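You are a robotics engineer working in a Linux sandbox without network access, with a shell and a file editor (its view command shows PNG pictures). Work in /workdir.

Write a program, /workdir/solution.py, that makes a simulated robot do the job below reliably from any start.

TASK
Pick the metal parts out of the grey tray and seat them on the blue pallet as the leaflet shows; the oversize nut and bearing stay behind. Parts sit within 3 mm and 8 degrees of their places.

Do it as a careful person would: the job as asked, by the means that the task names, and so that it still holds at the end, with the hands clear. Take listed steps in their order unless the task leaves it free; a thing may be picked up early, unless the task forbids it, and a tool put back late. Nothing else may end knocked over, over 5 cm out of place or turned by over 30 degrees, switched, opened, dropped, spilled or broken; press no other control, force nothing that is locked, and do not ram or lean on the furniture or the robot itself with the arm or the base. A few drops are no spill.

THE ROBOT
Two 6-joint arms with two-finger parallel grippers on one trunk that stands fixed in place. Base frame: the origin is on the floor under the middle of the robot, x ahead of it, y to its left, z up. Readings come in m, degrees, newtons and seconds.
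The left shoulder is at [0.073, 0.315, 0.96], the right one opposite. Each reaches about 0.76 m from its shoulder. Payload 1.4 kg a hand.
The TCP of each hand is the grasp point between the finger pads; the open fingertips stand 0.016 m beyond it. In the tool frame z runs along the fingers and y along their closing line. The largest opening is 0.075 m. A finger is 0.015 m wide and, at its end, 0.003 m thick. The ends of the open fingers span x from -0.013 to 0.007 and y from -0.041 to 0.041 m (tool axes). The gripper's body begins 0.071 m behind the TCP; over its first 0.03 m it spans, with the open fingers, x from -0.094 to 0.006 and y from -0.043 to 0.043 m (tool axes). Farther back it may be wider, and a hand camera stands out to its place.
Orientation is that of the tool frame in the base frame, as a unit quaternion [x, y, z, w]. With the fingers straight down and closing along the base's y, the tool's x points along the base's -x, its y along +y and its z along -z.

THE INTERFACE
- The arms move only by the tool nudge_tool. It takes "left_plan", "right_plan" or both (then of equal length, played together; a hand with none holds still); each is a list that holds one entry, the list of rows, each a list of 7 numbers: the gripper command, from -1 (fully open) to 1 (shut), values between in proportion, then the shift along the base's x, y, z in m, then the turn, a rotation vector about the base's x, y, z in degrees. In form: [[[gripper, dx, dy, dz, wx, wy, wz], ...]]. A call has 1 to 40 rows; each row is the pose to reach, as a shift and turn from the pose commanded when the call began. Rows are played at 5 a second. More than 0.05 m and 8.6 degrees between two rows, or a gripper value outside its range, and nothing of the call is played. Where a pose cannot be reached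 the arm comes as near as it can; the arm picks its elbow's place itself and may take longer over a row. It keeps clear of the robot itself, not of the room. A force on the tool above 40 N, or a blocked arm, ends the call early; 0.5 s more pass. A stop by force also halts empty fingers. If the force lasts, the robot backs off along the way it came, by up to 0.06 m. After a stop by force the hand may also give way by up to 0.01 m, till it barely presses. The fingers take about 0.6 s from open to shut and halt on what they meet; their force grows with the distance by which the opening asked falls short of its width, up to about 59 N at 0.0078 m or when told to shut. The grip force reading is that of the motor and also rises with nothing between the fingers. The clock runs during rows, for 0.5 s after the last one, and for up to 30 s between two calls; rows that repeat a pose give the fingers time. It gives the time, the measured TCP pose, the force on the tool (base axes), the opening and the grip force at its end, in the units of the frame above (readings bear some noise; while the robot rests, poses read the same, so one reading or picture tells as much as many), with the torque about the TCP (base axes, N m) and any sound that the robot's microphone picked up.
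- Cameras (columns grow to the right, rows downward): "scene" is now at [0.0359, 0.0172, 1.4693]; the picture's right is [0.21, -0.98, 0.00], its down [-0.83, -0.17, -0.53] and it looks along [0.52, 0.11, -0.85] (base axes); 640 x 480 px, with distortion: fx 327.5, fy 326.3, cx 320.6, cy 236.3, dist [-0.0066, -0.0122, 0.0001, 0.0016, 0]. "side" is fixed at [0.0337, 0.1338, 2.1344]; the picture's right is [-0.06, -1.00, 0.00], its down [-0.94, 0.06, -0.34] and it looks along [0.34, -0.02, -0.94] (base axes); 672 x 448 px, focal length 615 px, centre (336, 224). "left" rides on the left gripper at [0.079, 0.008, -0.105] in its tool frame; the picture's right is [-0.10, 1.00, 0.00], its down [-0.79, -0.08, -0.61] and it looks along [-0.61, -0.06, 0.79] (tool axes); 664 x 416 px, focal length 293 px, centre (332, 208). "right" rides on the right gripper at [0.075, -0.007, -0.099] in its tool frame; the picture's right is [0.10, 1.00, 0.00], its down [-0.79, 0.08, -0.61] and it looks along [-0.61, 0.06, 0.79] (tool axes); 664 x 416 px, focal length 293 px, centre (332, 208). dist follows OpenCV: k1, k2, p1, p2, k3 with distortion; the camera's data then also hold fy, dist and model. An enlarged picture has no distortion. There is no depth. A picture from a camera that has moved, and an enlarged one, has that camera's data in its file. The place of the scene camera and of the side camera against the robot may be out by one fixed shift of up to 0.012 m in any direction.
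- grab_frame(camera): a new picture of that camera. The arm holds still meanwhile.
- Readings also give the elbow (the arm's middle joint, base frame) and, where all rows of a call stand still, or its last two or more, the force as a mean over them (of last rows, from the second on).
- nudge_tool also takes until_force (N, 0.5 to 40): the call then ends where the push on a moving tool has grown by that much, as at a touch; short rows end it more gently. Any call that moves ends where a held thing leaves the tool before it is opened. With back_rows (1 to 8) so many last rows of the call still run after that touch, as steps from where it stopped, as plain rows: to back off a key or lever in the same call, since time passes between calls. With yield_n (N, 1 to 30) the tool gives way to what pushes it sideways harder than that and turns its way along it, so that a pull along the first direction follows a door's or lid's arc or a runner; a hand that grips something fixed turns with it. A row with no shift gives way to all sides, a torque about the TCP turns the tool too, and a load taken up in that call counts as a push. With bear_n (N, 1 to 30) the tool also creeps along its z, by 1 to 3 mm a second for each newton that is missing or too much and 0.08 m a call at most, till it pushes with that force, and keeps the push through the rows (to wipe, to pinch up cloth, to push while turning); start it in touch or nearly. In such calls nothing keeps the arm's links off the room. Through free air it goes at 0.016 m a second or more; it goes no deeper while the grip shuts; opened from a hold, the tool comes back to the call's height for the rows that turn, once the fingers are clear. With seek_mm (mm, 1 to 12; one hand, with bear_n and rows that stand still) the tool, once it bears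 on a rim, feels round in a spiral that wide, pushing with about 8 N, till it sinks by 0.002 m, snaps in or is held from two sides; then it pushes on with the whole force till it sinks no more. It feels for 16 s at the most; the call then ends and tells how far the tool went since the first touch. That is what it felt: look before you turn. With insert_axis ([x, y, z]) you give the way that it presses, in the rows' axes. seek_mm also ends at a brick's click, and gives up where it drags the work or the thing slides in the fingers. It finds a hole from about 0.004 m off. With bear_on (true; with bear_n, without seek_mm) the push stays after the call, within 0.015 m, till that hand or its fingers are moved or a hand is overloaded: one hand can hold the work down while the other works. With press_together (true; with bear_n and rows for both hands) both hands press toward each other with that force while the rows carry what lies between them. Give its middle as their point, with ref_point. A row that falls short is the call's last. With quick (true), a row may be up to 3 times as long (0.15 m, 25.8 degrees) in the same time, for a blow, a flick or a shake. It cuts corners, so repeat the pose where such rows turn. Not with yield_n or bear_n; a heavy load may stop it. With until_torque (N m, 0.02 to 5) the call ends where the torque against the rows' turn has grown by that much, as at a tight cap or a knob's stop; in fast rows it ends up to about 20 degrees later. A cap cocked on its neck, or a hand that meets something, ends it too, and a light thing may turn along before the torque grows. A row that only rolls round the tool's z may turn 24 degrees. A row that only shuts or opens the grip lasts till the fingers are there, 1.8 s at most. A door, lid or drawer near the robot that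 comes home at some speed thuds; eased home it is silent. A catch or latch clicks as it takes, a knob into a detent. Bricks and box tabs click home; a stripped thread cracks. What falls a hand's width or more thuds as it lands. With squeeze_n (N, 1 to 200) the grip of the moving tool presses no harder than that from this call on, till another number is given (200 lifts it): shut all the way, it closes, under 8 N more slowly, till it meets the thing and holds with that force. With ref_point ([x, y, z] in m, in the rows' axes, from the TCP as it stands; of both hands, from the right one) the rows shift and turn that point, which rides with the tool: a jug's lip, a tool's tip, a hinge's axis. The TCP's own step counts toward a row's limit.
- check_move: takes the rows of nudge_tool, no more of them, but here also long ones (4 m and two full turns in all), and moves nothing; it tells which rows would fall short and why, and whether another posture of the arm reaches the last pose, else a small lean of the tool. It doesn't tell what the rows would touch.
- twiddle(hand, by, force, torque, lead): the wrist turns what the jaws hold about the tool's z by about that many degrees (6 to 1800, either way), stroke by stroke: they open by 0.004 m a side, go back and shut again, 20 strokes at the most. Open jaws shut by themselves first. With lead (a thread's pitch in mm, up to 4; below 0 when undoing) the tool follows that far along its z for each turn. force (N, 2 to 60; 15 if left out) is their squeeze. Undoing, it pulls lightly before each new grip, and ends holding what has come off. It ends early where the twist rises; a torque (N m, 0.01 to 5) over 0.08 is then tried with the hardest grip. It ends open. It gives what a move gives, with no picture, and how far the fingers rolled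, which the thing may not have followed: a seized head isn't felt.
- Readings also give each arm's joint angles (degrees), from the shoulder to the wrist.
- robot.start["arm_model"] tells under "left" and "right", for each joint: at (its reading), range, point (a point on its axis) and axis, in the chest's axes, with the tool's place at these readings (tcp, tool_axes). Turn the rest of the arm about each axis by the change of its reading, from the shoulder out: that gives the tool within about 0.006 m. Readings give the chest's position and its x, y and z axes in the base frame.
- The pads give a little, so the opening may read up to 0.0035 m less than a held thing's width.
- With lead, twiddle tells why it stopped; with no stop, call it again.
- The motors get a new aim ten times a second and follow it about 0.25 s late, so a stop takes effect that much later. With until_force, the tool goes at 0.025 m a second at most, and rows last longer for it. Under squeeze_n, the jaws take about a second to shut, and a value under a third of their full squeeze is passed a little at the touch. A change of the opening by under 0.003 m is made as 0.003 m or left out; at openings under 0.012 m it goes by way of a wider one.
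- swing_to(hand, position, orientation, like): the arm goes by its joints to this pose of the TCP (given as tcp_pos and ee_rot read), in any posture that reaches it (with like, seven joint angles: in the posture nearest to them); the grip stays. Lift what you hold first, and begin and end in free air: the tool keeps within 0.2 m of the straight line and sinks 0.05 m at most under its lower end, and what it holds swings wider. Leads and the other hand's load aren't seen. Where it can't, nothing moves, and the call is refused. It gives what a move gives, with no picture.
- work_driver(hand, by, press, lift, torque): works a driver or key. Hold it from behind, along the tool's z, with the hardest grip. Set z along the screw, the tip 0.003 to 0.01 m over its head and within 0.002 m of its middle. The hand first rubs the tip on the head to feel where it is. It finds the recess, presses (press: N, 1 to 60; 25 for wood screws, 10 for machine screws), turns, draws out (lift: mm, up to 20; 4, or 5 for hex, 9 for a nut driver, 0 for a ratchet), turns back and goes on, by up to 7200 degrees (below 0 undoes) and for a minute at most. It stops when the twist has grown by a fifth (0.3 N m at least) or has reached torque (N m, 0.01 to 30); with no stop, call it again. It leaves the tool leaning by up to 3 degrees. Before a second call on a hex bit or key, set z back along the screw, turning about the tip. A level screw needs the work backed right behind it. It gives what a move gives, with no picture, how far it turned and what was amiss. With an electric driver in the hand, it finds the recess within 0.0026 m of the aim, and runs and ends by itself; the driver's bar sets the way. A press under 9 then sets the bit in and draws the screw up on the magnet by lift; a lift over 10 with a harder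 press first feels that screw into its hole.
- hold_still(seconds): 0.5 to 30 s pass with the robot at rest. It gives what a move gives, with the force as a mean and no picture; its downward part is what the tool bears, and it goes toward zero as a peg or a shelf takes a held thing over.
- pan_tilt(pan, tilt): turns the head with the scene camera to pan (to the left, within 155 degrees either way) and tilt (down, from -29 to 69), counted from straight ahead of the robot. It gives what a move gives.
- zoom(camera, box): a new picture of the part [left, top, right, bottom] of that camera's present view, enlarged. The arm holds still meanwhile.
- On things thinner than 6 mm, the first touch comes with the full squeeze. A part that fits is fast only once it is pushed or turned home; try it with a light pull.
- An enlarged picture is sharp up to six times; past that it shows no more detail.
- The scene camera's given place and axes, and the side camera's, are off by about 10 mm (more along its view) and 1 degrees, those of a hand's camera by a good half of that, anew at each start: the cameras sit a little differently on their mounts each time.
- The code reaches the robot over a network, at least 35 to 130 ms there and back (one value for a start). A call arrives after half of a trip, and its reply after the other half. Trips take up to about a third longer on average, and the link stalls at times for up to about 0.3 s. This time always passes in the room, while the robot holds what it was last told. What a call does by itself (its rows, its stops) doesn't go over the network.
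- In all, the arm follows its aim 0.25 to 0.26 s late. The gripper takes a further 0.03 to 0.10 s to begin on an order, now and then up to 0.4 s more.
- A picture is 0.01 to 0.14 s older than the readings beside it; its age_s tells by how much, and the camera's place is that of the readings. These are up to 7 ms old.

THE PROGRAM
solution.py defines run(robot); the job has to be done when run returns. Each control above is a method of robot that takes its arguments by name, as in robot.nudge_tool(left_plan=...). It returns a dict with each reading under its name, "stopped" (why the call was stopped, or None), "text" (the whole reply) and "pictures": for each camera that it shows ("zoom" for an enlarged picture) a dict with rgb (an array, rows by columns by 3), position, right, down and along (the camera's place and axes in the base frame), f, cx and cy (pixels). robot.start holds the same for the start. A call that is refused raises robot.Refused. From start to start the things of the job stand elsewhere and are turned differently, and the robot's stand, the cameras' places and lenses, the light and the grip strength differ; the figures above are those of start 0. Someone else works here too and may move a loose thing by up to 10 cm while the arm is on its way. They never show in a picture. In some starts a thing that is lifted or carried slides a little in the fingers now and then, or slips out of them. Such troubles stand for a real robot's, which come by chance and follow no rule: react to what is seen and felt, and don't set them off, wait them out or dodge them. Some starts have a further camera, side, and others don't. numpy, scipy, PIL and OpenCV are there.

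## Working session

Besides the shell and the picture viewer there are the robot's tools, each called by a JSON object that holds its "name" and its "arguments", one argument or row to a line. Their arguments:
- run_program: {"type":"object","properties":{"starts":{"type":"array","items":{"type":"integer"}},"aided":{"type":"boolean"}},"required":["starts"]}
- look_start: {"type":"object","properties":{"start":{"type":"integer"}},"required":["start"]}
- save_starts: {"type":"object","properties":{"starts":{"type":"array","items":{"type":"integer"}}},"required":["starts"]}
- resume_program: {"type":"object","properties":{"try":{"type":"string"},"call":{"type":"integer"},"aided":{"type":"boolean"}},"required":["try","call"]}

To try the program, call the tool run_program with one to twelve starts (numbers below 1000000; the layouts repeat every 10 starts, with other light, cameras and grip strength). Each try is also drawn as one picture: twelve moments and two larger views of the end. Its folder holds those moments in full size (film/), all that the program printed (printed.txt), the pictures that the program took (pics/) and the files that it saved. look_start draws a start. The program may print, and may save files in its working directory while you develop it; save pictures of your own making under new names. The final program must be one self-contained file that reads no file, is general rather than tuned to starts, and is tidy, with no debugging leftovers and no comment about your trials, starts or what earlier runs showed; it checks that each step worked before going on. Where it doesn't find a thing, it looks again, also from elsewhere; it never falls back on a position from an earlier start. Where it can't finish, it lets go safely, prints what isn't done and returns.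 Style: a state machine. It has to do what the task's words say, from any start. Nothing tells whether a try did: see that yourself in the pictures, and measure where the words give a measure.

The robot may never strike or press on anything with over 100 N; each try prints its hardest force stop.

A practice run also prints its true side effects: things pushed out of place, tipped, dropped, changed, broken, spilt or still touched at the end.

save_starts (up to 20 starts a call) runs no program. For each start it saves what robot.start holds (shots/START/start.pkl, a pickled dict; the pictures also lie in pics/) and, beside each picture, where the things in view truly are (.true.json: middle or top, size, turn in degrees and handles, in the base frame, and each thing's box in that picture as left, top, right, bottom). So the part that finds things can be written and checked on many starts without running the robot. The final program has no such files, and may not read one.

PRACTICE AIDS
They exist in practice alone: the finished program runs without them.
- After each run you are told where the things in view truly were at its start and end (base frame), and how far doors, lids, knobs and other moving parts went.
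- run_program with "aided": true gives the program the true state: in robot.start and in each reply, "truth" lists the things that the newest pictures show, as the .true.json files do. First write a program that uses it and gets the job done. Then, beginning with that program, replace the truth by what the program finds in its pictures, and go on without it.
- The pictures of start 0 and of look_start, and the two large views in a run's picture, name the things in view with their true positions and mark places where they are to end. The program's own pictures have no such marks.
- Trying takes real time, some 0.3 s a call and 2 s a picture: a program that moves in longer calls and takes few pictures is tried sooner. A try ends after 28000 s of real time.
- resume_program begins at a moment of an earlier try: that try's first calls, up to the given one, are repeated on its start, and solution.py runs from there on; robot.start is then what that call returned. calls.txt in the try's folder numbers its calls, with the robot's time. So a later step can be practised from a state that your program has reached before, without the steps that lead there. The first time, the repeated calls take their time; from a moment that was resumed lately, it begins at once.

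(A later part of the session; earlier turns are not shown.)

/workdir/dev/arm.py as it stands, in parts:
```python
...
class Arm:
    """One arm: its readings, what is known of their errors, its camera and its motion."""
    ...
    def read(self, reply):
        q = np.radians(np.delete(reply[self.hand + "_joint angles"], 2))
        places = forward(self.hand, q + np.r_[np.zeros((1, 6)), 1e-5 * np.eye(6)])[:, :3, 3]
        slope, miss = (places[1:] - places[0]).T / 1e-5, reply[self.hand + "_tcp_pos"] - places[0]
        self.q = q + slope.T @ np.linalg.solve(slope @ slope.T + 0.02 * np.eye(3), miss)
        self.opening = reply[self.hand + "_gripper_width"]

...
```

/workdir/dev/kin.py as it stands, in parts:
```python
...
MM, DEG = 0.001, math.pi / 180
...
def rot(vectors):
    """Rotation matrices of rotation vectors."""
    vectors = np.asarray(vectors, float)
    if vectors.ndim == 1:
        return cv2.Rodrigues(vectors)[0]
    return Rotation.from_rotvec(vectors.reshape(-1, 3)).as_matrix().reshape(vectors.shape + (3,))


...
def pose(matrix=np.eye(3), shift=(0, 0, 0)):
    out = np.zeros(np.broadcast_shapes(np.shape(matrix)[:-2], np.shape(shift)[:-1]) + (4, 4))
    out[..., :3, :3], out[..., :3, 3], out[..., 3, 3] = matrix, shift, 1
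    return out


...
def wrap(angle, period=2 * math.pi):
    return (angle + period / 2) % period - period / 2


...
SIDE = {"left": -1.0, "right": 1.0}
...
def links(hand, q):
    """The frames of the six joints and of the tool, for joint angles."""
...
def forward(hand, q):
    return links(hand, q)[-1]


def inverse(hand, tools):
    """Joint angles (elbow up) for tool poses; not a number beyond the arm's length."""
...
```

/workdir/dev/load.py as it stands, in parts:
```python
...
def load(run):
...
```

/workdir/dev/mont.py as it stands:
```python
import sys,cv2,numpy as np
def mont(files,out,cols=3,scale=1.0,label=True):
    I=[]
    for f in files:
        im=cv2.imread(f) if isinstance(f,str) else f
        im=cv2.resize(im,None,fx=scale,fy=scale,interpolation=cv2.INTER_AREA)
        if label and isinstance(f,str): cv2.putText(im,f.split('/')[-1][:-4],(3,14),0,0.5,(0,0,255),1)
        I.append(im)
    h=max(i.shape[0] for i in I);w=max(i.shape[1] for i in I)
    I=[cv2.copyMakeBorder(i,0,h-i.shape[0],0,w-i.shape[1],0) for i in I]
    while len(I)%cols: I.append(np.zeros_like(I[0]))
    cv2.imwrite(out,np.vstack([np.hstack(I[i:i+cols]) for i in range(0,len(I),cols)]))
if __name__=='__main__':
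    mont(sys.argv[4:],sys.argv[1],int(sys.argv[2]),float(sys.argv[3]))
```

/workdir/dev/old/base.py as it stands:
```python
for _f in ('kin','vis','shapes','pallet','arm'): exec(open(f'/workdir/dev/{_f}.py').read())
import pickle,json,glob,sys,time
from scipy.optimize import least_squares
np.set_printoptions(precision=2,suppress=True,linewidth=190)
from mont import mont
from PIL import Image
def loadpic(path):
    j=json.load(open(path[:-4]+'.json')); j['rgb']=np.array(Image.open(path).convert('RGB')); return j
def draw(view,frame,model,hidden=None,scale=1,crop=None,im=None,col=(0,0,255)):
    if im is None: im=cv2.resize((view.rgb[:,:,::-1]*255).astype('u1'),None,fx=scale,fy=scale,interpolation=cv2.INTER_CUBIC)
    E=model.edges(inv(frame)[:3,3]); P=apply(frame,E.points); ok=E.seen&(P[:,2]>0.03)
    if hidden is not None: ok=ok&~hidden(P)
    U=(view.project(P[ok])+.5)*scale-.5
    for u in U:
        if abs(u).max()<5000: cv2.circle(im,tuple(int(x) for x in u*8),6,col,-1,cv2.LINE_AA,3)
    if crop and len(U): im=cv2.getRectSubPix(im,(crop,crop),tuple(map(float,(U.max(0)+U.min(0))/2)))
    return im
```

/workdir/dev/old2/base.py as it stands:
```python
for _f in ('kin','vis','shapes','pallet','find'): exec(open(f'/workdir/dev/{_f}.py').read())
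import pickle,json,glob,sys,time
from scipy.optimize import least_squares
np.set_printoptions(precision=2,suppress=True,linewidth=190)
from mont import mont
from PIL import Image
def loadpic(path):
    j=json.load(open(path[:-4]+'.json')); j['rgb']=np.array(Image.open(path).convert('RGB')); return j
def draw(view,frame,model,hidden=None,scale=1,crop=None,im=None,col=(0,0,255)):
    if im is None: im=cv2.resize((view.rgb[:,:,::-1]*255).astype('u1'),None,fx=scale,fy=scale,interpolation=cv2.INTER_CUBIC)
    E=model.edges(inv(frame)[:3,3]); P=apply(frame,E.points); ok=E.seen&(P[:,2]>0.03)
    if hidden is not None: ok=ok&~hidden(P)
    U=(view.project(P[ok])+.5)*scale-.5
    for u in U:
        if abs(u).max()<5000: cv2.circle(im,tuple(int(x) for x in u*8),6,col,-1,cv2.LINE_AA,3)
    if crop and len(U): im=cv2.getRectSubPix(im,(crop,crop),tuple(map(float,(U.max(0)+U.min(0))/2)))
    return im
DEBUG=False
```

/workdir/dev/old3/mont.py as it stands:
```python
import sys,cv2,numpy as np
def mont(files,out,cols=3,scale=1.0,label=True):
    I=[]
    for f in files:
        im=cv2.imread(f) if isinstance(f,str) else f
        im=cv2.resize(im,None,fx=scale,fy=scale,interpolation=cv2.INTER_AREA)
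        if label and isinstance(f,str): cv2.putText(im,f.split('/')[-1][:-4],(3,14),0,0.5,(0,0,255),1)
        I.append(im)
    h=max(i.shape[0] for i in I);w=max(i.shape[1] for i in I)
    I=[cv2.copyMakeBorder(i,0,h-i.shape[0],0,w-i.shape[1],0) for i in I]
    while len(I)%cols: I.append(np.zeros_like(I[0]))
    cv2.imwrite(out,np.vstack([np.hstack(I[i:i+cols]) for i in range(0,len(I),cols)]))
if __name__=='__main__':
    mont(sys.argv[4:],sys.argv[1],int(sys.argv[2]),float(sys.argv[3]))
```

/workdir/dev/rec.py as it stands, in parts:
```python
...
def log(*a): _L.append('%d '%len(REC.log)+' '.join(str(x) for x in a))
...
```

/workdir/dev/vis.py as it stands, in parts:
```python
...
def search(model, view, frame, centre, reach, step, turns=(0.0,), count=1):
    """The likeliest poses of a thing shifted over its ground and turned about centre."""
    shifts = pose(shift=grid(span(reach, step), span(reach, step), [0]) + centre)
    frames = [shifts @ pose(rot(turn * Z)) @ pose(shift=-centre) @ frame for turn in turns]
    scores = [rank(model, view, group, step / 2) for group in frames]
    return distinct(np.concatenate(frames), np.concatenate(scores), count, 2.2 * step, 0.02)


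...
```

```bash
cd /workdir; cat > dev/lg.py <<'E'
# terse log: one line a move; only odd values are shown in full
import sys,re
import numpy as np
def vec(s):
    m=re.search(r'\[([^\]]*)\]',s); return np.array([float(x) for x in m.group(1).split()]) if m else None
def f(v): return '['+' '.join('%.0f'%x for x in v)+']'
for run in sys.argv[1].split(','):
  lo,hi=(int(sys.argv[2]),int(sys.argv[3])) if len(sys.argv)>2 else (0,10**6)
  out=[];print('==',run)
  for l in open('/workdir/runs/%s/log.txt'%run):
    n,_,t=l.strip().partition(' '); t=re.sub(' +',' ',t).strip()
    if not n.isdigit() or not lo<=int(n)<=hi: continue
    w=t.split()
    if re.search(r'[LR][0-9.]+ a-?\d+ t',t) or t.endswith('NONE'):
        out.append(('\n%s '%n if not re.match(r'[LR][0-9.]+ |NONE',t) else '> ')+re.sub(r' w\d+','',t).replace('j6=','j'))
    elif len(w)==1 and w[0] in('survey','choose','take','deliver','back_off','insert','set_down','line_up','prepare','approach'): pass
    elif w[0]=='miss':
        v=vec(t); out.append('m'+f(v) if np.linalg.norm(v)>5 else '.')
    elif w[0]=='take': out.append('T'+w[2][1:]+(f(vec(t)) if np.linalg.norm(vec(t))>5 else ''))
    elif w[0]=='held': out.append('H'+w[2][1:]+(f(vec(t)) if abs(vec(t)).max()>3 else ''))
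    elif w[0] in('pallet','tray'): out.append(w[0][0].upper()+w[0][1]+w[1][1:]+(f(vec(t)) if abs(vec(t)).max()>4 else ''))
    elif w[0]=='grip': out.append('g'+w[1]+(f(vec(t)) if abs(vec(t)).max()>3 else ''))
    elif w[0] in('in','wiggled','down'): out.append(w[0][0]+'%.0f'%vec(t)[2])
    else: out.append('|'+t[:70]+'|')
  print(' '.join(out).replace('. .','..').replace('. .','..'))
E
python dev/lg.py 019_start24,019_start25,019_start28,019_start29
```

```text
== 019_start24
|locate Pallet 0.76| |calibrate| |locate Pallet 0.76| 
60 screw L7.4 a90 t3 j-52 @0.51,0.31,0.83 T.61 . g16.4 > L7.4 a90 t3 j-76 @0.38,-0.09,0.76 d0 |locate Pallet 0.77| 
76 screw R4.3 a-50 t36 j-12 @0.38,-0.08,0.76 T.65 . g16.4 > R3.1 a-50 t-49 j114 seat H.92 Pa.70 H.94 Pa.83 ... i0 |locate Pallet 0.75| |sits screw 0.53 [ 0.2 -0.5 -0.1] 0.5| 
98 screw L7.5 a-90 t-3 j-91 @0.49,0.04,0.83 T.49 .. g16.8 > L7.3 a-90 t-3 j98 @0.36,-0.11,0.76 d0 |locate Pallet 0.75| |sits screw 0.55 [ 0.2 -0.5 -0.1] 0.43| 
114 screw R4.0 a-50 t36 j-15 @0.36,-0.11,0.76 T.63 . g16.4 > R2.8 a-50 t-49 j88 seat H.95[-3 0 4 0 0 1] Pa.84 H.98 Pa.82 .. i-1 |locate Pallet 0.74| |sits screw 0.50 [ 0.2 -0.6 -0.1] 0.54| 
135 bush L3.2 a0 t0 j-65 @0.51,0.13,0.82 T.80 . g20.8 > L3.1 a0 t0 j-83 @0.34,-0.13,0.76 d0 |locate Pallet 0.73| |sits screw 0.55 [ 0.2 -0.6 -0.1] 0.54| 
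151 bush R0.0 a0 t0 j6 @0.34,-0.13,0.76 T.84 . g20.8 > R0.0 a0 t0 j3 seat H.74 Pa.73 H.79 Pa.79 ... i0 |locate Pallet 0.73| |sits screw 0.55 [ 0.2 -0.6 -0.1] 0.48| 
173 bush L3.9 a21 t21 j6 @0.60,0.29,0.82 T.84 . g20.8 > L3.4 a21 t21 j4 @0.34,-0.18,0.76 d1 |locate Pallet 0.74| |sits screw 0.54 [ 0.2 -0.6 -0.1] 0.49| 
188 bush R0.0 a0 t0 j-2 @0.34,-0.17,0.76 T.81 . g20.8 > R0.0 a0 t0 j4 seat H.71 Pa.77 H.80 Pa.83 .. i1 |locate Pallet 0.73| |sits screw 0.57 [ 0.1 -0.6 -0.1] 0.53| 
209 collar L4.7 a0 t0 j-53 @0.45,0.17,0.82 T.77 . g30.8 > L4.7 a0 t0 j-84 @0.34,-0.13,0.76 d1 |locate Pallet 0.75| |sits screw 0.56 [ 0.2 -0.6 -0.1] 0.42| 
225 collar R1.5 a21 t21 j-6 @0.34,-0.13,0.76 T.75 . g30.4 > R1.1 a21 t21 j7 seat H.86 Pa.79 H.87 Pa.80 . i-0 |locate Pallet 0.75| |sits screw 0.54 [ 0.1 -0.6 -0.1] 0.54| 
245 collar L5.2 a32 t32 j-20 @0.58,0.03,0.82 T.79[2 -7 0] ..... g30.8 > L4.2 a32 t32 j6 @0.34,-0.20,0.76 d2 |locate Pallet 0.76| |sits screw 0.55 [ 0.1 -0.6 -0.1] 0.5| 
265 collar R0.3 a11 t11 j1 @0.33,-0.19,0.76 T.75 . g30.0 > R0.2 a11 t11 j-50 seat H.89 Pa.78 H.90 Pa.74 ... i-1 |locate Pallet 0.79| |sits screw 0.57 [ 0. -0.6 -0.1] 0.48| 
287 pulley L3.2 a0 t1 j-47 @0.51,0.21,0.82 T.68 . g20.4 > L3.1 a0 t0 j-85 @0.34,-0.10,0.76 |RECENTRE [-2.4 -5.5 15.4 1.9 0.2 0.1]| d4 |locate Pallet 0.79| |sits screw 0.53 [ 0.1 -0.5 -0.1] 0.42| 
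305 pulley R0.0 a0 t0 j33 @0.34,-0.10,0.76 T.75 . g20.8 > R0.0 a0 t0 j-4 seat H.80 Pa.74 H.82 Pa.75 .. i-1 |sits screw 0.56 [ 0. -0.6 -0.1] 0.36| 
326 bearing L3.4 a0 t0 j-5 @0.45,0.24,0.82 T.89 m[1 -2 9] |sits screw 0.57 [ 0. -0.6 -0.1] 0.53| 
335 bearing L3.4 a0 t0 j1 @0.45,0.24,0.82 T.90 m[2 -2 9] |sits screw 0.56 [ 0.1 -0.6 -0.1] 0.48| 
344 bearing L3.4 a0 t0 j5 @0.45,0.24,0.82 T.92 m[3 -2 10] |sits screw 0.53 [ 0. -0.5 -0.1] 0.36| 
353 bearing L6.3 a-11 t-11 j35 @0.45,0.24,0.82 T.88 m[2 -1 10] |sits screw 0.55 [ 0.1 -0.6 -0.1] 0.5| 
362 bearing L5.9 a11 t11 j-12 @0.45,0.24,0.82 T.90 m[1 -1 10] |sits screw 0.55 [ 0.1 -0.5 -0.1] 0.42| 
371 bearing L6.4 a0 t0 j49 @0.45,0.24,0.82 T.88 m[2 -3 9] |sits screw 0.56 [ 0. -0.5 -0.1] 0.35| 
380 bearing L6.5 a11 t11 j-61 @0.45,0.24,0.82 T.92 m[1 -1 10] |sits screw 0.56 [ 0. -0.6 -0.1] 0.44| |sits pulley 0.86 [-0.4 -0.5 -0.2] 3.45| 
389 bearing L6.5 a21 t21 j34 @0.45,0.24,0.82 T.89 m[1 0 9] m[2 -1 6] ... g46.0 > L5.9 a21 t21 j17 @0.34,-0.13,0.76 d2 |sits screw 0.55 [ 0.1 -0.6 -0.1] 0.48| |sits pulley 0.83 [-0.3 -0.6 -0.2] 3.44| 
408 nut L5.2 a0 t0 j-44 @0.45,0.31,0.82 T.80 m[1 -2 8] m[1 1 6] .. g22.8 > L5.2 a0 t0 j57 @0.48,0.09,0.82 d1 |sits screw 0.55 [ 0. -0.6 -0.1] 0.49| |sits pulley 0.84 [-0.3 -0.5 -0.2] 3.53| 
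426 nut R2.1 a32 t31 j10 @0.48,0.09,0.82 T.82 . m[1 -2 -5] .. m[-3 0 -5] g22.8[4 1 3] > R5.8 a32 t32 j-2 @0.58,-0.15,0.76 d-1 |sits screw 0.58 [ 0. -0.5 -0.1] 0.53| |sits pulley 0.85 [-0.4 -0.5 -0.2] 3.14| 
446 nut R2.1 a32 t32 j-3 @0.57,-0.16,0.76 T.82 .. g22.8 > R0.9 a32 t31 j12 seat H.79 Pa.81 H.83 Pa.76 m[-5 -1 -3] . i4 w4 i5 w5 i4 w4 i1 |sits screw 0.56 [ 0. -0.6 -0.1] 0.52| 
478 nut L5.1 a21 t21 j-2 @0.60,0.16,0.82 T.11[12 -6 -0] |sits screw 0.56 [ 0. -0.6 -0.1] 0.4| |sits pulley 0.88 [-0.3 -0.5 -0.3] 5.46| 
485 nut L5.1 a21 t21 j-1 @0.60,0.16,0.82 T.07[12 -13 -0] |sits screw 0.56 [ 0. -0.6 -0.1] 0.52| 
492 nut L5.1 a21 t21 j-1 @0.60,0.16,0.82 T.15[12 -12 -0] |sits screw 0.53 [ 0.1 -0.6 -0.1] 0.55| 
499 nut L8.4 a21 t21 j-1 @0.60,0.16,0.82 T.06[-10 13 -0] |sits screw 0.56 [ 0. -0.6 -0.1] 0.48| |sits pulley 0.85 [-0.2 -0.6 -0.3] 4.71| 
506 nut L8.5 a-21 t-21 j-113 @0.60,0.16,0.82 T.86 m[3 -2 12] |sits screw 0.55 [ 0.1 -0.6 -0.1] 0.57| 
518 nut L8.9 a21 t21 j-1 @0.60,0.16,0.82 T.22[12 -6 0] |sits screw 0.54 [ 0.1 -0.5 -0.1] 0.57| |sits pulley 0.87 [-0.3 -0.5 -0.2] 4.98| 
525 nut L8.3 a21 t21 j-1 @0.60,0.16,0.82 T.84[4 -4 3] ... g22.8 > L7.3 a21 t21 j10 @0.41,-0.13,0.76 d7 |sits screw 0.54 [ 0. -0.6 -0.1] 0.47| 
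543 nut R2.1 a11 t11 j8 @0.41,-0.12,0.76 T.79 . g22.8 > R2.6 a11 t11 j-45 seat H.92 Pa.80[4 0 -5 0 -2 -0] H.92 Pa.14 |sits screw 0.55 [ 0.1 -0.5 -0.1] 0.59| |sits pulley 0.85 [-0.3 -0.5 -0.2] 4.85| > R2.0 a12 t12 j-45 seat H.93 Pa.74 H.83 Pa.71 > R2.7 a13 t13 j-45 seat H.90 Pa.38[-10 -5 8 -3 4 -2] |sits screw 0.54 [ 0.1 -0.5 -0.1] 0.48| > R5.5 a13 t13 j-15 @0.34,-0.20,0.76 d0 |sits screw 0.54 [ 0. -0.5 -0.1] 0.5| |sits pulley 0.85 [-0.2 -0.6 -0.3] 4.98| 
584 key R1.2 a21 t22 j29 @0.43,0.05,0.82 T.89 .. g18.8 > R0.7 a21 t21 j16 seat H.73 Pa.85 H.97 Pa.84 ..... i2 w0 |sits screw 0.54 [ 0.1 -0.6 -0.1] 0.53| |sits key 0.98 [-0.1 -0. 0.2] 5.29| 
612 key L4.0 a21 t24 j-21 @0.59,0.22,0.82 T.90 m[2 -1 11] |sits screw 0.56 [ 0. -0.6 -0.1] 0.38| |sits key 0.97 [-0.1 -0. 0.2] 5.25| 
623 key L4.0 a21 t24 j-21 @0.59,0.22,0.82 T.90 m[1 -0 10] |sits screw 0.55 [ 0. -0.6 -0.1] 0.54| |sits key 0.98 [-0.1 -0. 0.2] 5.32| 
634 key L4.0 a21 t24 j-21 @0.59,0.22,0.82 T.90 m[2 -1 10] |sits screw 0.54 [ 0.1 -0.6 -0.1] 0.57| |sits key 0.98 [-0.1 -0.1 0.2] 4.99| 
645 key L7.4 a11 t14 j-20 @0.59,0.22,0.82 T.91 .. g19.2 > L7.3 a11 t11 j23 @0.41,-0.10,0.76 |RECENTRE [ 9.6 2.8 0.4 -2. 2.5 0.4]| |[stopped] stopped in row 2 (left hand): the arm was blocked; the comma| d78 |[sound] None ['heard: thud']| |[stopped] stopped in row 38 (left hand): the arm was blocked; the comm| |sits screw 0.54 [ 0.1 -0.6 -0.1] 0.58| |sits screw 0.60 [-0.5 -0.2 -0.3] 0.45| |sits key 0.98 [-0.1 -0.1 0.2] 5.01| |still key 0.16 0.02| 
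663 key R1.9 a0 t0 j30 @0.44,-0.13,0.76 T.89 . g19.2 > R0.6 a0 t0 j18 seat H.64 Pa.87 H.61 Pa.36 |RECENTRE [-255.4 -56.5 36.7 2.2 -21.7 3.8]| |sits screw 0.53 [ 0.1 -0.6 -0.1] 0.54| |sits pulley 0.85 [-0.3 -0.5 -0.2] 4.75| |sits key 0.98 [-0.1 -0. 0.2] 5.31| > R0.9 a0 t0 j17 seat H.62 Pa.86 H.58 Pa.84 . i-0 |locate Pallet 0.80| |sits screw 0.55 [ 0.1 -0.6 -0.1] 0.49| |sits key 0.98 [-0.1 -0. 0.2] 5.24| |sits key 0.98 [-0.9 0.1 0. ] 5.11| |finish|
== 019_start25
|calibrate| 
63 screw L6.8 a90 t3 j-57 @0.36,0.37,0.81 T.77 . g16.6 > L6.7 a90 t3 j50 @0.28,-0.06,0.75 d0 
78 screw R3.7 a54 t-31 j24 @0.28,-0.05,0.75 T.82 .. g16.4 > R2.7 a54 t54 j24 seat H.76 Pa.00 H.75 Pa.87 m[-4 -1 -4] . i-0 
100 screw L6.7 a-90 t-3 j-88 @0.36,0.10,0.81 T.61 . g16.6 > L6.5 a-90 t-3 j-67 @0.22,-0.17,0.75 |RECENTRE [ 0.3 -5.4 -19.5 0.5 -0. -0. ]| d57 |RECENTRE [ 503.9 -379.3 70. 4.4 2.3 178.9]| 
120 screw R3.8 a54 t-31 j-2 @0.21,-0.17,0.75 T.79 . g16.6 > R2.6 a54 t55 j9 seat H.74 Pa.89 H.70 Pa.87 ... i-0 
142 bush R1.8 a32 t31 j4 @0.38,0.20,0.81 T.87 .. g20.6 > R0.9 a32 t32 j7 seat |[stopped] stopped in row 6 (right hand): the held thing left the tool;| |lose| |LOST bush 0.0 [419.4 141.3 896.5]| |RECENTRE [-0.9 -0.4 -1. 0.4 0.1 0.2]| 
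158 bush R1.8 a32 t32 j5 @0.38,0.19,0.81 T.88 .. g20.8 > R0.9 a32 t32 j7 seat H.85 Pa.85 H.90 Pa.86 .. i-0 
180 bush L3.3 a11 t11 j-11 @0.45,0.36,0.81 T.87 .... g20.4 > L3.1 a11 t11 j6 @0.26,-0.15,0.74 d2 |sits screw 0.60 [ 0.8 0.6 -0.1] 0.75| 
198 bush R0.0 a0 t0 j-2 @0.26,-0.15,0.74 T.73 . g20.8 > R0.0 a0 t0 j2 seat H.67[-3 0 -1 -0 0 -0] Pa.90 H.77 Pa.96 . i-1 
218 collar R1.7 a21 t21 j-27 @0.45,0.10,0.81 T.82 . g30.4 > R0.5 a21 t21 j34 seat H.89 Pa.77 H.91 Pa.88 ..... i-1 
242 collar R1.9 a32 t32 j-17 @0.31,0.23,0.81 T.80 ... g30.0 > R1.0 a32 t31 j34 seat H.92 Pa.86 H.90 Pa.88 . i-1 
264 pulley L3.0 a0 t-1 j11 @0.37,0.27,0.81 T.71 m[-0 -4 4] . g20.6 > L3.0 a0 t0 j11 @0.31,-0.08,0.74 d1 
280 pulley R0.0 a0 t0 j6 @0.31,-0.08,0.74 T.77 . g20.6 > R0.0 a0 t0 j1 seat H.86 Pa.86 H.88 Pa.84 . i-1 
300 bearing L3.3 a0 t0 j5 @0.30,0.30,0.81 T.91 .. g46.0 > L3.3 a0 t0 j1 @0.29,-0.10,0.74 d0 
316 bearing R0.3 a0 t0 j-5 @0.29,-0.10,0.74 T.82 . g45.4 > R0.3 a0 t0 j37 seat H.82 Pa.86 H.89 Pa.87 . i-1 
336 nut L3.0 a0 t1 j-53 @0.29,0.36,0.81 T.81 ... g22.8 > L3.0 a0 t0 j-12 @0.29,-0.10,0.74 d1 
353 nut R0.0 a0 t0 j-5 @0.28,-0.10,0.74 T.77 . g22.8 > R0.0 a0 t0 j-4 seat H.73 Pa.79 H.85 Pa.75 .... i-0 
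376 nut L2.0 a32 t31 j-6 @0.46,0.23,0.81 T.85 .... g22.8 > L1.1 a32 t31 j12 seat H.89 Pa.83 H.95 Pa.77 .. i1 
400 key R0.3 a0 t0 j38 @0.31,0.11,0.81 T.82 ... g19.2 > R0.3 a0 t0 j-4 seat H.74 Pa.80 H.77 Pa.81 . i0 |sits pulley 0.89 [ 0.1 -0.3 -0.1] 3.4| |sits key 0.98 [0.3 0.2 0.1] 7.36| |sits key 0.97 [ 0.3 -0. 0.2] 6.55| 
423 key R0.3 a0 t0 j-3 @0.38,-0.19,0.77 T.87 . g19.2 > R0.3 a0 t0 j-4 seat H.71 Pa.80 H.75 Pa.82 . i5 w5 i5 w5 i4 w5 i4 w4 i3 w3 |sits screw 0.60 [ 0.5 -0.2 -0.2] 0.97| |sits key 0.99 [-0.7 0.3 0. ] 7.69| |sits key 0.98 [-0.8 0.2 0. ] 6.85| 
457 key R0.3 a0 t0 j-4 @0.38,-0.19,0.77 T.88 . g19.2 > R0.3 a0 t0 j-4 seat H.78 Pa.78 H.75 Pa.83 . i2 w2 |sits key 0.99 [0.5 0.2 0.2] 7.43| |sits key 0.98 [0.5 0.2 0.2] 6.6| 
479 key R2.6 a11 t12 j-4 @0.38,-0.19,0.77 T.89 . g19.0 > R1.9 a11 t11 j-4 seat H.85 Pa.84 H.84 Pa.85 . i0 |sits pulley 0.88 [ 0.1 -0.3 -0.1] 3.14| |sits key 0.98 [-0.8 0.1 0. ] 7.46| |sits key 0.98 [-0.8 0.2 0. ] 6.6| 
500 key R2.4 a11 t12 j-3 @0.38,-0.19,0.77 T.89 . g18.8 > R1.3 a11 t12 j-4 seat H.88 Pa.86 H.87 Pa.85 . i-0 |sits key 0.99 [ 0.2 -0.1 0.1] 7.39| |sits key 0.97 [ 0.1 -0.1 0.2] 6.62| 
521 key R2.5 a21 t22 j-3 @0.38,-0.19,0.77 T.87 . g18.8 > R1.7 a21 t22 j-4 seat H.69 Pa.84 H.87 Pa.84 .. i-0 |sits key 0.99 [0.4 0.8 0.1] 8.02| |sits key 0.98 [0.4 0.7 0.2] 6.78| 
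543 key R2.1 a11 t11 j-4 @0.38,-0.19,0.77 T.89 . g19.0 > R2.1 a11 t11 j-4 seat H.90 Pa.85 H.83 Pa.88 ... i-0 |sits key 0.99 [-0.1 -0.2 0.1] 7.38| |sits key 0.97 [-0.1 -0.2 0.1] 6.59| 
566 key R2.0 a21 t22 j-4 @0.38,-0.19,0.77 T.92 . g19.0 > R2.7 a21 t21 j-4 seat H.71 Pa.83 H.88 Pa.86 ... i-0 |sits pulley 0.87 [ 0.1 -0.3 -0.1] 3.3| |sits key 0.98 [-0.8 0.7 -0. ] 7.9| |sits key 0.98 [-0.8 0.7 0. ] 6.76| 
589 key R0.3 a0 t0 j-3 @0.38,-0.19,0.77 T.90 . g19.0 > R0.3 a0 t0 j-5 seat H.83 Pa.89 H.85 Pa.88 .. i-0 |sits key 0.99 [-0.2 -0.1 0.1] 7.94| |sits key 0.96 [-0.3 -0.2 0.2] 6.75| 
611 key R0.6 a-11 t-11 j-4 @0.32,-0.22,0.77 T.81 . g19.2 > R0.4 a-11 t-12 j-4 seat H.89 Pa.88 H.87 Pa.89 ... i-0 |sits key 0.99 [-0.1 -0.1 0.1] 7.92| |sits key 0.98 [-0.1 -0.1 0.2] 6.78| 
634 key R0.6 a0 t0 j-4 @0.32,-0.22,0.77 T.88 . g19.0 > R0.3 a0 t0 j-5 seat H.81 Pa.89 H.85 Pa.88 . i-0 |sits key 0.99 [0. 0. 0.2] 7.97| |sits key 0.98 [-0. -0.2 0.2] 6.97| 
655 key R1.5 a-11 t-11 j-4 @0.32,-0.22,0.77 T.75 . g19.2 > R1.2 a-11 t-11 j-4 seat H.94 Pa.88 H.84 Pa.87 ... i-0 |sits key 0.99 [-0.1 -0.1 0.1] 8.03| |sits key 0.98 [-0.1 -0.4 0.2] 6.83| 
678 key R2.1 a0 t0 j-4 @0.32,-0.22,0.77 T.88 . g19.2 > R2.6 a0 t0 j-5 seat H.68 Pa.89 H.72 Pa.89 . i2 w3 |sits key 0.99 [0.2 0.3 0.1] 8.24| |sits key 0.98 [0.1 0.3 0.2] 6.88| 
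700 key R2.3 a0 t0 j-5 @0.32,-0.21,0.77 T.88 . g19.2 > R1.3 a0 t0 j-5 seat H.69 Pa.88 H.67 Pa.88 .. i4 w4 i4 w4 i4 w4 i4 w3 i2 w2 |sits key 0.99 [0.2 0. 0.2] 7.94| |sits key 0.98 [ 0.1 -0. 0.2] 6.74| 
735 key R2.5 a11 t12 j-4 @0.32,-0.21,0.77 T.88 . g19.0 > R1.7 a11 t12 j-5 seat H.88[-3 0 2 0 -0 -1] Pa.86 H.90 Pa.87 . i0 |sits screw 0.60 [ 0.5 -0.1 -0.2] 0.8| |sits key 0.99 [-0. 0.4 0.1] 7.98| |sits key 0.98 [-0.1 0.3 0.2] 6.73| 
756 key R2.4 a11 t12 j-4 @0.32,-0.21,0.77 T.88 . g19.0 > R1.6 a11 t11 j-5 seat H.91 Pa.86 H.89 Pa.86 . i0 |sits key 0.99 [-0.2 -0.1 0.1] 8.03| |sits key 0.96 [-0.3 -0.2 0.2] 6.76| |finish|
== 019_start28
|calibrate| 
61 screw L6.7 a-90 t-3 j-44 @0.47,0.30,0.81 T.62[-6 1 0] . g10.7 
71 screw L6.7 a-90 t-3 j-42 @0.47,0.30,0.81 T.62[-9 -1 0] . g10.7 
81 screw L6.7 a-90 t-3 j-41 @0.47,0.30,0.81 T.61[-6 -0 0] . g10.5 
91 screw L10.8 a-90 t-3 j-89 @0.43,0.07,0.81 T.71 . g16.5 > L10.1 a-90 t-3 j20 @0.33,-0.12,0.75 d-1 
106 screw R5.1 a54 t-31 j-78 @0.33,-0.12,0.75 T.56 . g16.5 > R4.1 a54 t55 j-9 seat H.72 Pa.86 H.64 Pa.82 .. i0 
129 screw L6.7 a-90 t-3 j-36 @0.47,0.30,0.81 T.60[-6 -1 0] . g10.7 |still screw 0.55 0.63| 
139 screw L6.7 a-90 t-3 j-34 @0.47,0.30,0.81 T.59[-7 -6 0] . g10.7 
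149 screw L6.7 a-90 t-3 j-33 @0.47,0.30,0.81 T.56[-9 -3 0] . g10.7 
159 screw L9.4 a-102 t-15 j-28 @0.47,0.29,0.81 T.55[-9 -5 0] . g10.7 
169 screw L9.9 a-102 t-15 j-27 @0.47,0.29,0.81 T.53[-8 -6 0] . g10.7 
179 screw L10.1 a-78 t8 j-30 @0.46,0.29,0.81 T.57 . g10.5 
189 screw L11.3 a-78 t8 j-25 @0.46,0.29,0.81 T.60 . g10.5 
199 screw L11.0 a-90 t-3 j-17 @0.46,0.29,0.81 T.49[-4 -7 0] . g10.7 
209 bush R2.5 a32 t31 j4 @0.45,0.17,0.81 T.85[3 5 0] m[-0 3 16] 
218 bush R2.6 a32 t31 j7 @0.45,0.17,0.81 T.86[3 6 0] m[4 5 23] 
226 bush R2.6 a32 t31 j6 @0.45,0.17,0.81 T.84[2 5 1] m[-1 2 14] 
234 bush R5.7 a32 t31 j-5 @0.45,0.17,0.81 T.86[2 6 1] m[0 3 16] 
242 bush R4.4 a32 t31 j-8 @0.45,0.17,0.81 T.83[2 5 0] m[-2 -0 6] m[1 1 6] . g20.7 > R1.8 a32 t31 j-4 seat H.77 Pa.78 H.85 Pa.73 .. i0 
264 bush L3.3 a11 t11 j1 @0.53,0.33,0.81 T.88 .. g20.7 > L3.1 a11 t11 j15 @0.34,-0.13,0.74 d-1 
280 bush R0.0 a0 t0 j9 @0.33,-0.12,0.74 T.63 . g20.6 > R0.0 a0 t0 j1 seat H.49 Pa.73 H.62 Pa.80 . i2 w2 
301 collar R2.1 a32 t31 j-19 @0.38,0.20,0.81 T.73[1 6 0] . m[3 1 4] .. g30.8 > R1.1 a32 t32 j-51 seat H.85 Pa.72 H.83 Pa.73 . i-0 
324 collar L3.7 a11 t12 j-60 @0.53,0.07,0.81 T.82[4 -6 0] . g30.8 > L3.1 a11 t11 j18 @0.31,-0.13,0.74 d-1 
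339 collar R0.0 a0 t0 j7 @0.31,-0.12,0.74 T.44 . g30.1 > R0.0 a0 t0 j-2 seat H.81 Pa.76 H.83 Pa.71 . i-0 
359 pulley L3.0 a0 t-1 j-6 @0.45,0.24,0.81 T.76 . g20.7 > L3.0 a0 t0 j-12 @0.31,-0.10,0.74 d-1 
374 pulley R0.0 a0 t0 j18 @0.31,-0.10,0.74 T.71 . g20.4 > R0.0 a0 t0 j2 seat H.72 Pa.71 H.78 Pa.67 . i-1 
394 bearing L2.1 a32 t32 j-2 @0.38,0.27,0.81 T.56 . g45.6 > L1.1 a32 t31 j-10 seat H.68 Pa.80[-11 7 10 0 1 0] H.82 Pa.14 |sits pulley 0.90 [-0.5 0.2 -0.2] 3.48| > L2.7 a32 t32 j-10 seat |RECENTRE [14.6 -3.7 9.7 0.6 2.3 -0.2]| H.66[1 0 7 -0 -0 0] Pa.81[-9 2 3 0 0 0] H.86 Pa.52 |[stopped] stopped in row 9 (left hand): the held thing left the tool; | |locate Pallet 0.51| |locate Pallet 0.51| |locate Pallet 0.07| |locate Pallet 0.06| |finish|
== 019_start29
|locate Pallet 0.80| |calibrate| |RECENTRE [ -65.7 -35.8 11.2 -2.5 0.3 -105.6]| |RECENTRE [-42.8 246.3 -73.5 2.6 37.8 -6.9]| |locate Pallet 0.79| 
66 screw R6.9 a102 t15 j-12 @0.40,-0.02,0.82 T.79 .. g16.7 > R6.7 a102 t15 j0 @0.27,-0.45,0.76 d-1 
82 screw R3.4 a54 t-31 j-2 @0.26,-0.45,0.76 T.72 .. g16.5 > R2.6 a54 t55 j2 seat H.77 Pa.92 H.74 Pa.81 m[-6 2 -2] .. i-1 |locate Pallet 0.79| 
105 screw L7.0 a90 t3 j-45 @0.41,0.26,0.82 T.83 . g16.5 > L7.0 a90 t3 j-89 @0.29,-0.14,0.76 |RECENTRE [ -2.6 2.7 -16.5 -0.1 -0.3 0.1]| d44 |RECENTRE [ 544.5 -351.6 89.4 13.7 -10.8 170.2]| |locate Pallet 0.78| 
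125 screw R3.8 a-50 t36 j18 @0.29,-0.14,0.76 |RECENTRE [-14.1 -14.6 -1.8 3.3 1.8 3.6]| T.01[-9 11 0] |RECENTRE [-18.3 7.1 -6.6 2.9 1.2 3.5]| |locate Pallet 0.79| 
136 screw R3.8 a-50 t36 j17 @0.29,-0.14,0.76 |RECENTRE [-13.4 -14.5 -3.7 2.4 1.5 2.7]| T.01[-6 9 0] |RECENTRE [-16.2 7.3 -9.4 2.3 0.7 3. ]| |locate Pallet 0.78| 
147 screw R5.3 a-50 t36 j11 @0.29,-0.14,0.76 |RECENTRE [ -9.3 -13.1 -2.1 2.2 1.3 2.8]| T.25[10 15 0] |RECENTRE [-13.1 6.1 -5.3 1.9 0.4 2.3]| |locate Pallet 0.79| 
158 screw R5.7 a-50 t36 j11 @0.29,-0.14,0.76 |RECENTRE [-10.3 -12.2 -1.7 1.9 1.3 2.6]| T.25[12 15 0] |RECENTRE [-12.8 4.4 -5.9 1.9 0.7 2. ]| |locate Pallet 0.80| 
169 screw R6.5 a-50 t36 j10 @0.29,-0.14,0.76 |RECENTRE [ -8.2 -15.4 -2.3 2.2 1.2 2.6]| T.17[16 8 0] |RECENTRE [-17.7 2.4 -1.9 2.9 1.2 2.5]| |locate Pallet 0.79| 
180 screw R4.9 a-50 t36 j11 @0.29,-0.14,0.76 |RECENTRE [-10. -10.8 -1.7 2.2 1. 2.8]| T.15[-6 9 0] |RECENTRE [-12.7 5. -3.2 2. 0.6 2.7]| |locate Pallet 0.80| 
191 screw R6.2 a-50 t36 j17 @0.29,-0.14,0.76 |RECENTRE [-12.5 -14.9 -0.2 2.6 1.4 3. ]| T.02[2 10 0] |RECENTRE [-16.9 8. -8.7 2.3 0.5 3. ]| |locate Pallet 0.79| 
202 bush R0.5 a-11 t-12 j97 @0.43,0.08,0.82 T.92 . g20.9 > R0.1 a-11 t-12 j8 seat H.87[1 0 -5 -0 0 -0] Pa.84 H.89 Pa.90 . i0 
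223 bush L3.2 a0 t0 j-91 @0.50,0.24,0.82 T.87 m[3 2 16] 
233 bush L3.3 a11 t11 j10 @0.51,0.24,0.82 T.88 m[-4 3 4] m[-4 2 3] . g20.7 > L3.1 a11 t11 j9 @0.43,-0.01,0.82 d8 |locate Pallet 0.79| 
250 bush R0.0 a0 t0 j24 @0.42,-0.00,0.82 T.88 .. g20.5 > R0.0 a0 t0 j1 seat H.55[3 -0 5 0 -6 -0] Pa.77 H.58 Pa.72 . i6 w6 
273 collar R0.3 a11 t11 j-21 @0.36,0.12,0.82 T.73[1 5 0] ... g30.8 > R0.1 a11 t11 j-20 seat H.78[1 0 -3 -0 1 0] Pa.84 H.75 Pa.80 .. i-1 
297 collar R0.4 a0 t0 j-97 @0.50,-0.02,0.82 T.71 .. g30.6 > R0.0 a0 t0 j-2 seat H.89 Pa.81 H.86 Pa.83 .... i-0 
323 pulley R1.8 a32 t30 j-9 @0.42,0.15,0.82 T.68 ... g20.7 > R0.9 a32 t31 j3 seat H.69 Pa.82 H.71 Pa.80 . i-0 
346 bearing R1.3 a21 t22 j25 @0.35,0.18,0.82 T.50 m[-0 0 8] . g45.8 > R0.7 a21 t21 j90 seat H.63[-1 0 -5 0 0 -0] Pa.82 H.72 Pa.86 .. i4 w4 i3 w4 i4 w4 i4 w5 i4 w4 i4 w5 i4 w4 > R3.6 a22 t22 j-8 @0.26,-0.37,0.75 d38 |RECENTRE [ 2.3 9.2 -32.2 -1.3 -0.2 -3.1]| |sits pulley 0.90 [-0.1 -0.2 -0.1] 3.84| 
395 bearing R0.2 a0 t0 j-6 @0.26,-0.37,0.75 T.71 . g45.4 > R0.2 a0 t0 j-86 seat H.59 Pa.77 H.52 Pa.76 . i5 w4 i0 |sits pulley 0.90 [-0. -0.3 -0.1] 3.63| 
419 nut R2.0 a32 t30 j3 @0.51,0.11,0.81 T.72 .. m[2 0 6] .. g23.4 > R4.1 a32 t32 j-1 @0.50,-0.18,0.75 d-1 
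439 nut R0.1 a0 t0 j-0 @0.50,-0.18,0.75 T.79 ... g23.0 > R0.1 a0 t0 j-85 seat H.81 Pa.70 H.78 Pa.62 .... i1 
465 nut L3.0 a0 t1 j-36 @0.35,0.25,0.82 T.80 m[-6 4 1] .. g23.2 > L3.0 a0 t0 j36 @0.41,0.02,0.82 d1 
482 nut R0.0 a0 t0 j38 @0.40,0.02,0.82 T.85 .. g23.2 > R0.0 a0 t0 j-24 seat H.68 Pa.77 H.76 Pa.70 ... i-0 
506 key R0.3 a0 t1 j30 @0.35,-0.01,0.82 T.77 ... g19.4 > R0.3 a0 t0 j35 seat H.88 Pa.74 H.69 Pa.78 .... i2 w2 |sits pulley 0.89 [-0. -0.4 -0.1] 3.18| 
533 key L3.7 a11 t14 j-14 @0.50,0.17,0.82 T.93 m[-6 4 2] ... g19.2 > L3.5 a11 t11 j38 @0.43,-0.01,0.82 d2 
551 key R0.3 a0 t0 j35 @0.42,-0.00,0.82 T.69 .. g19.4 > R0.3 a0 t0 j42 seat H.91 Pa.84 H.80 Pa.83 ... i1 |sits pulley 0.90 [ 0. -0.4 -0.1] 5.63| |finish|
```

```bash
cd /workdir/dev; export OMP_NUM_THREADS=1; cat > t25.py <<'E'
exec(open('/workdir/dev/base.py').read())
def jac(hand,q):
    L=links(hand,q); s=SIDE[hand]; axes=(s*Z,Y,Y,Y,-s*X,-s*Z); p=L[-1][:3,3]
    J=np.zeros((6,6))
    for i in range(6):
        a=L[i][:3,:3]@axes[i]; J[:3,i]=np.cross(a,p-L[i][:3,3]); J[3:,i]=a
    return J
class FakeLink:
    def __init__(s,start): s.robot=s; s.start=start
def track(folder,hand):
    R=pickle.load(open('/workdir/runs/%s/rec.pkl'%folder,'rb')); arm=Arm(FakeLink(R['start']),hand)
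    C=forward(hand,arm.q); out=[]
    for i,(n,k,a) in enumerate(R['log']):
        if n!='nudge_tool' or hand+'_plan' not in k: continue
        row=np.array(k[hand+'_plan'][0][-1]); C=pose(rot(row[4:]*DEG)@C[:3,:3],C[:3,3]+row[1:4]); arm.read(a)
        odd=bool(a['stopped']) or 'out of reach' in a['text']
        if a['stopped']: C=forward(hand,arm.q)
        tau=jac(hand,arm.q).T@np.r_[a[hand+'_force'],a[hand+'_wrist_torque']]
        out.append(np.r_[i+1,odd,arm.q,wrap(arm.q-inverse(hand,C)),tau,arm.opening])
    return np.array(out)
if __name__=='__main__':
  for s in (20,22,23,24,25,28,29):
    for hand in SIDE:
        D=track('019_start%d'%s,hand); bad=np.flatnonzero(D[:,1]); D=D[:bad[0]] if len(bad) else D
        D=D[~np.isnan(D).any(1)][:90]
        ks=[];rs=[];bs=[]
        for j in range(6):
            A=np.c_[D[:,14+j],np.ones(len(D))]; c=np.linalg.lstsq(A,D[:,8+j]/DEG,rcond=None)[0]; ks.append(c[0]); bs.append(c[1]); rs.append((A@c-D[:,8+j]/DEG).std())
        print(s,hand[0],len(D),'deg/Nm',np.array(ks),'bias',np.array(bs),'res',np.array(rs),'raw',D[:,8:14].std(0)/DEG)
E
python t25.py
```

```text
20 l 90 deg/Nm [ 0.29  0.16  0.27 -0.05  0.18  0.63] bias [-0.05 -0.26 -0.18  0.21 -0.03  0.01] res [0.2  0.68 0.6  0.46 0.32 0.28] raw [0.23 0.7  0.7  0.47 0.32 0.3 ]
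20 r 90 deg/Nm [ 0.24  0.45  0.16 -0.01  0.18  0.97] bias [ 0.01 -0.13 -0.25  0.44 -0.12  0.05] res [0.2  0.54 0.49 0.61 0.31 0.29] raw [0.23 0.69 0.51 0.61 0.32 0.32]
22 l 32 deg/Nm [0.35 0.24 0.22 0.07 1.2  0.89] bias [ 0.01 -0.07 -0.12  0.23 -0.01 -0.01] res [0.19 0.7  0.5  0.45 0.36 0.35] raw [0.23 0.72 0.56 0.46 0.39 0.38]
22 r 90 deg/Nm [ 0.4   0.37  0.13  0.17 -0.06  1.05] bias [-0.04 -0.2  -0.15  0.31  0.02  0.04] res [0.2  0.58 0.59 0.7  0.34 0.24] raw [0.26 0.7  0.61 0.72 0.34 0.27]
23 l 46 deg/Nm [ 0.33  0.06  0.34 -0.21  0.35  1.44] bias [-0.15  0.08 -0.12  0.22 -0.25 -0.25] res [0.23 0.77 0.69 0.65 0.4  0.41] raw [0.26 0.77 0.83 0.69 0.4  0.44]
23 r 72 deg/Nm [ 0.22  0.22  0.46 -0.5   0.26  0.72] bias [-0.04 -0.32 -0.03  0.5   0.15  0.06] res [0.25 0.73 0.63 0.75 0.36 0.3 ] raw [0.27 0.81 1.01 0.93 0.36 0.32]
24 l 90 deg/Nm [ 0.24  0.16  0.19 -0.04  0.14  0.43] bias [-0.   -0.12 -0.01  0.19 -0.07  0.07] res [0.21 0.81 0.66 0.55 0.26 0.26] raw [0.23 0.83 0.72 0.55 0.26 0.27]
24 r 90 deg/Nm [ 0.09  0.4   0.32 -0.05 -0.21  1.06] bias [ 0.01 -0.24  0.07  0.14  0.08 -0.04] res [0.22 0.62 0.52 0.55 0.43 0.29] raw [0.23 0.71 0.62 0.55 0.44 0.32]
25 l 26 deg/Nm [ 0.13  0.61  0.43  0.11 -1.82  0.7 ] bias [ 0.02 -0.21 -0.05  0.24 -0.11  0.19] res [0.3  0.63 0.21 0.39 0.28 0.36] raw [0.3  0.73 0.45 0.4  0.38 0.36]
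25 r 46 deg/Nm [ 0.41  0.49  0.34 -0.09  0.11  1.6 ] bias [-0.02 -0.15 -0.03  0.26 -0.03  0.01] res [0.21 0.62 0.35 0.56 0.38 0.25] raw [0.25 0.71 0.48 0.56 0.38 0.29]
28 l 90 deg/Nm [ 0.27  0.61  0.31  0.14 -0.31  1.16] bias [ 0.   -0.14 -0.01  0.05 -0.07  0.13] res [0.21 0.58 0.34 0.37 0.3  0.3 ] raw [0.22 0.68 0.45 0.38 0.3  0.32]
28 r 90 deg/Nm [ 0.34  0.27  0.19  0.1  -0.29  1.19] bias [ 0.03 -0.23 -0.07  0.24  0.04  0.11] res [0.19 0.67 0.49 0.65 0.31 0.22] raw [0.22 0.72 0.53 0.66 0.31 0.24]
29 l 19 deg/Nm [ 0.35  0.26  0.37 -0.12 -0.39  1.16] bias [ 0.04  0.01  0.02  0.13  0.06 -0.  ] res [0.23 0.57 0.27 0.34 0.3  0.26] raw [0.27 0.6  0.52 0.35 0.31 0.31]
29 r 10 deg/Nm [ 0.5  -0.61  0.41 -0.36 -1.52  0.63] bias [0.2  0.17 0.02 0.16 0.1  0.28] res [0.35 0.54 0.46 0.38 0.37 0.38] raw [0.4  0.66 0.73 0.52 0.44 0.4 ]
```

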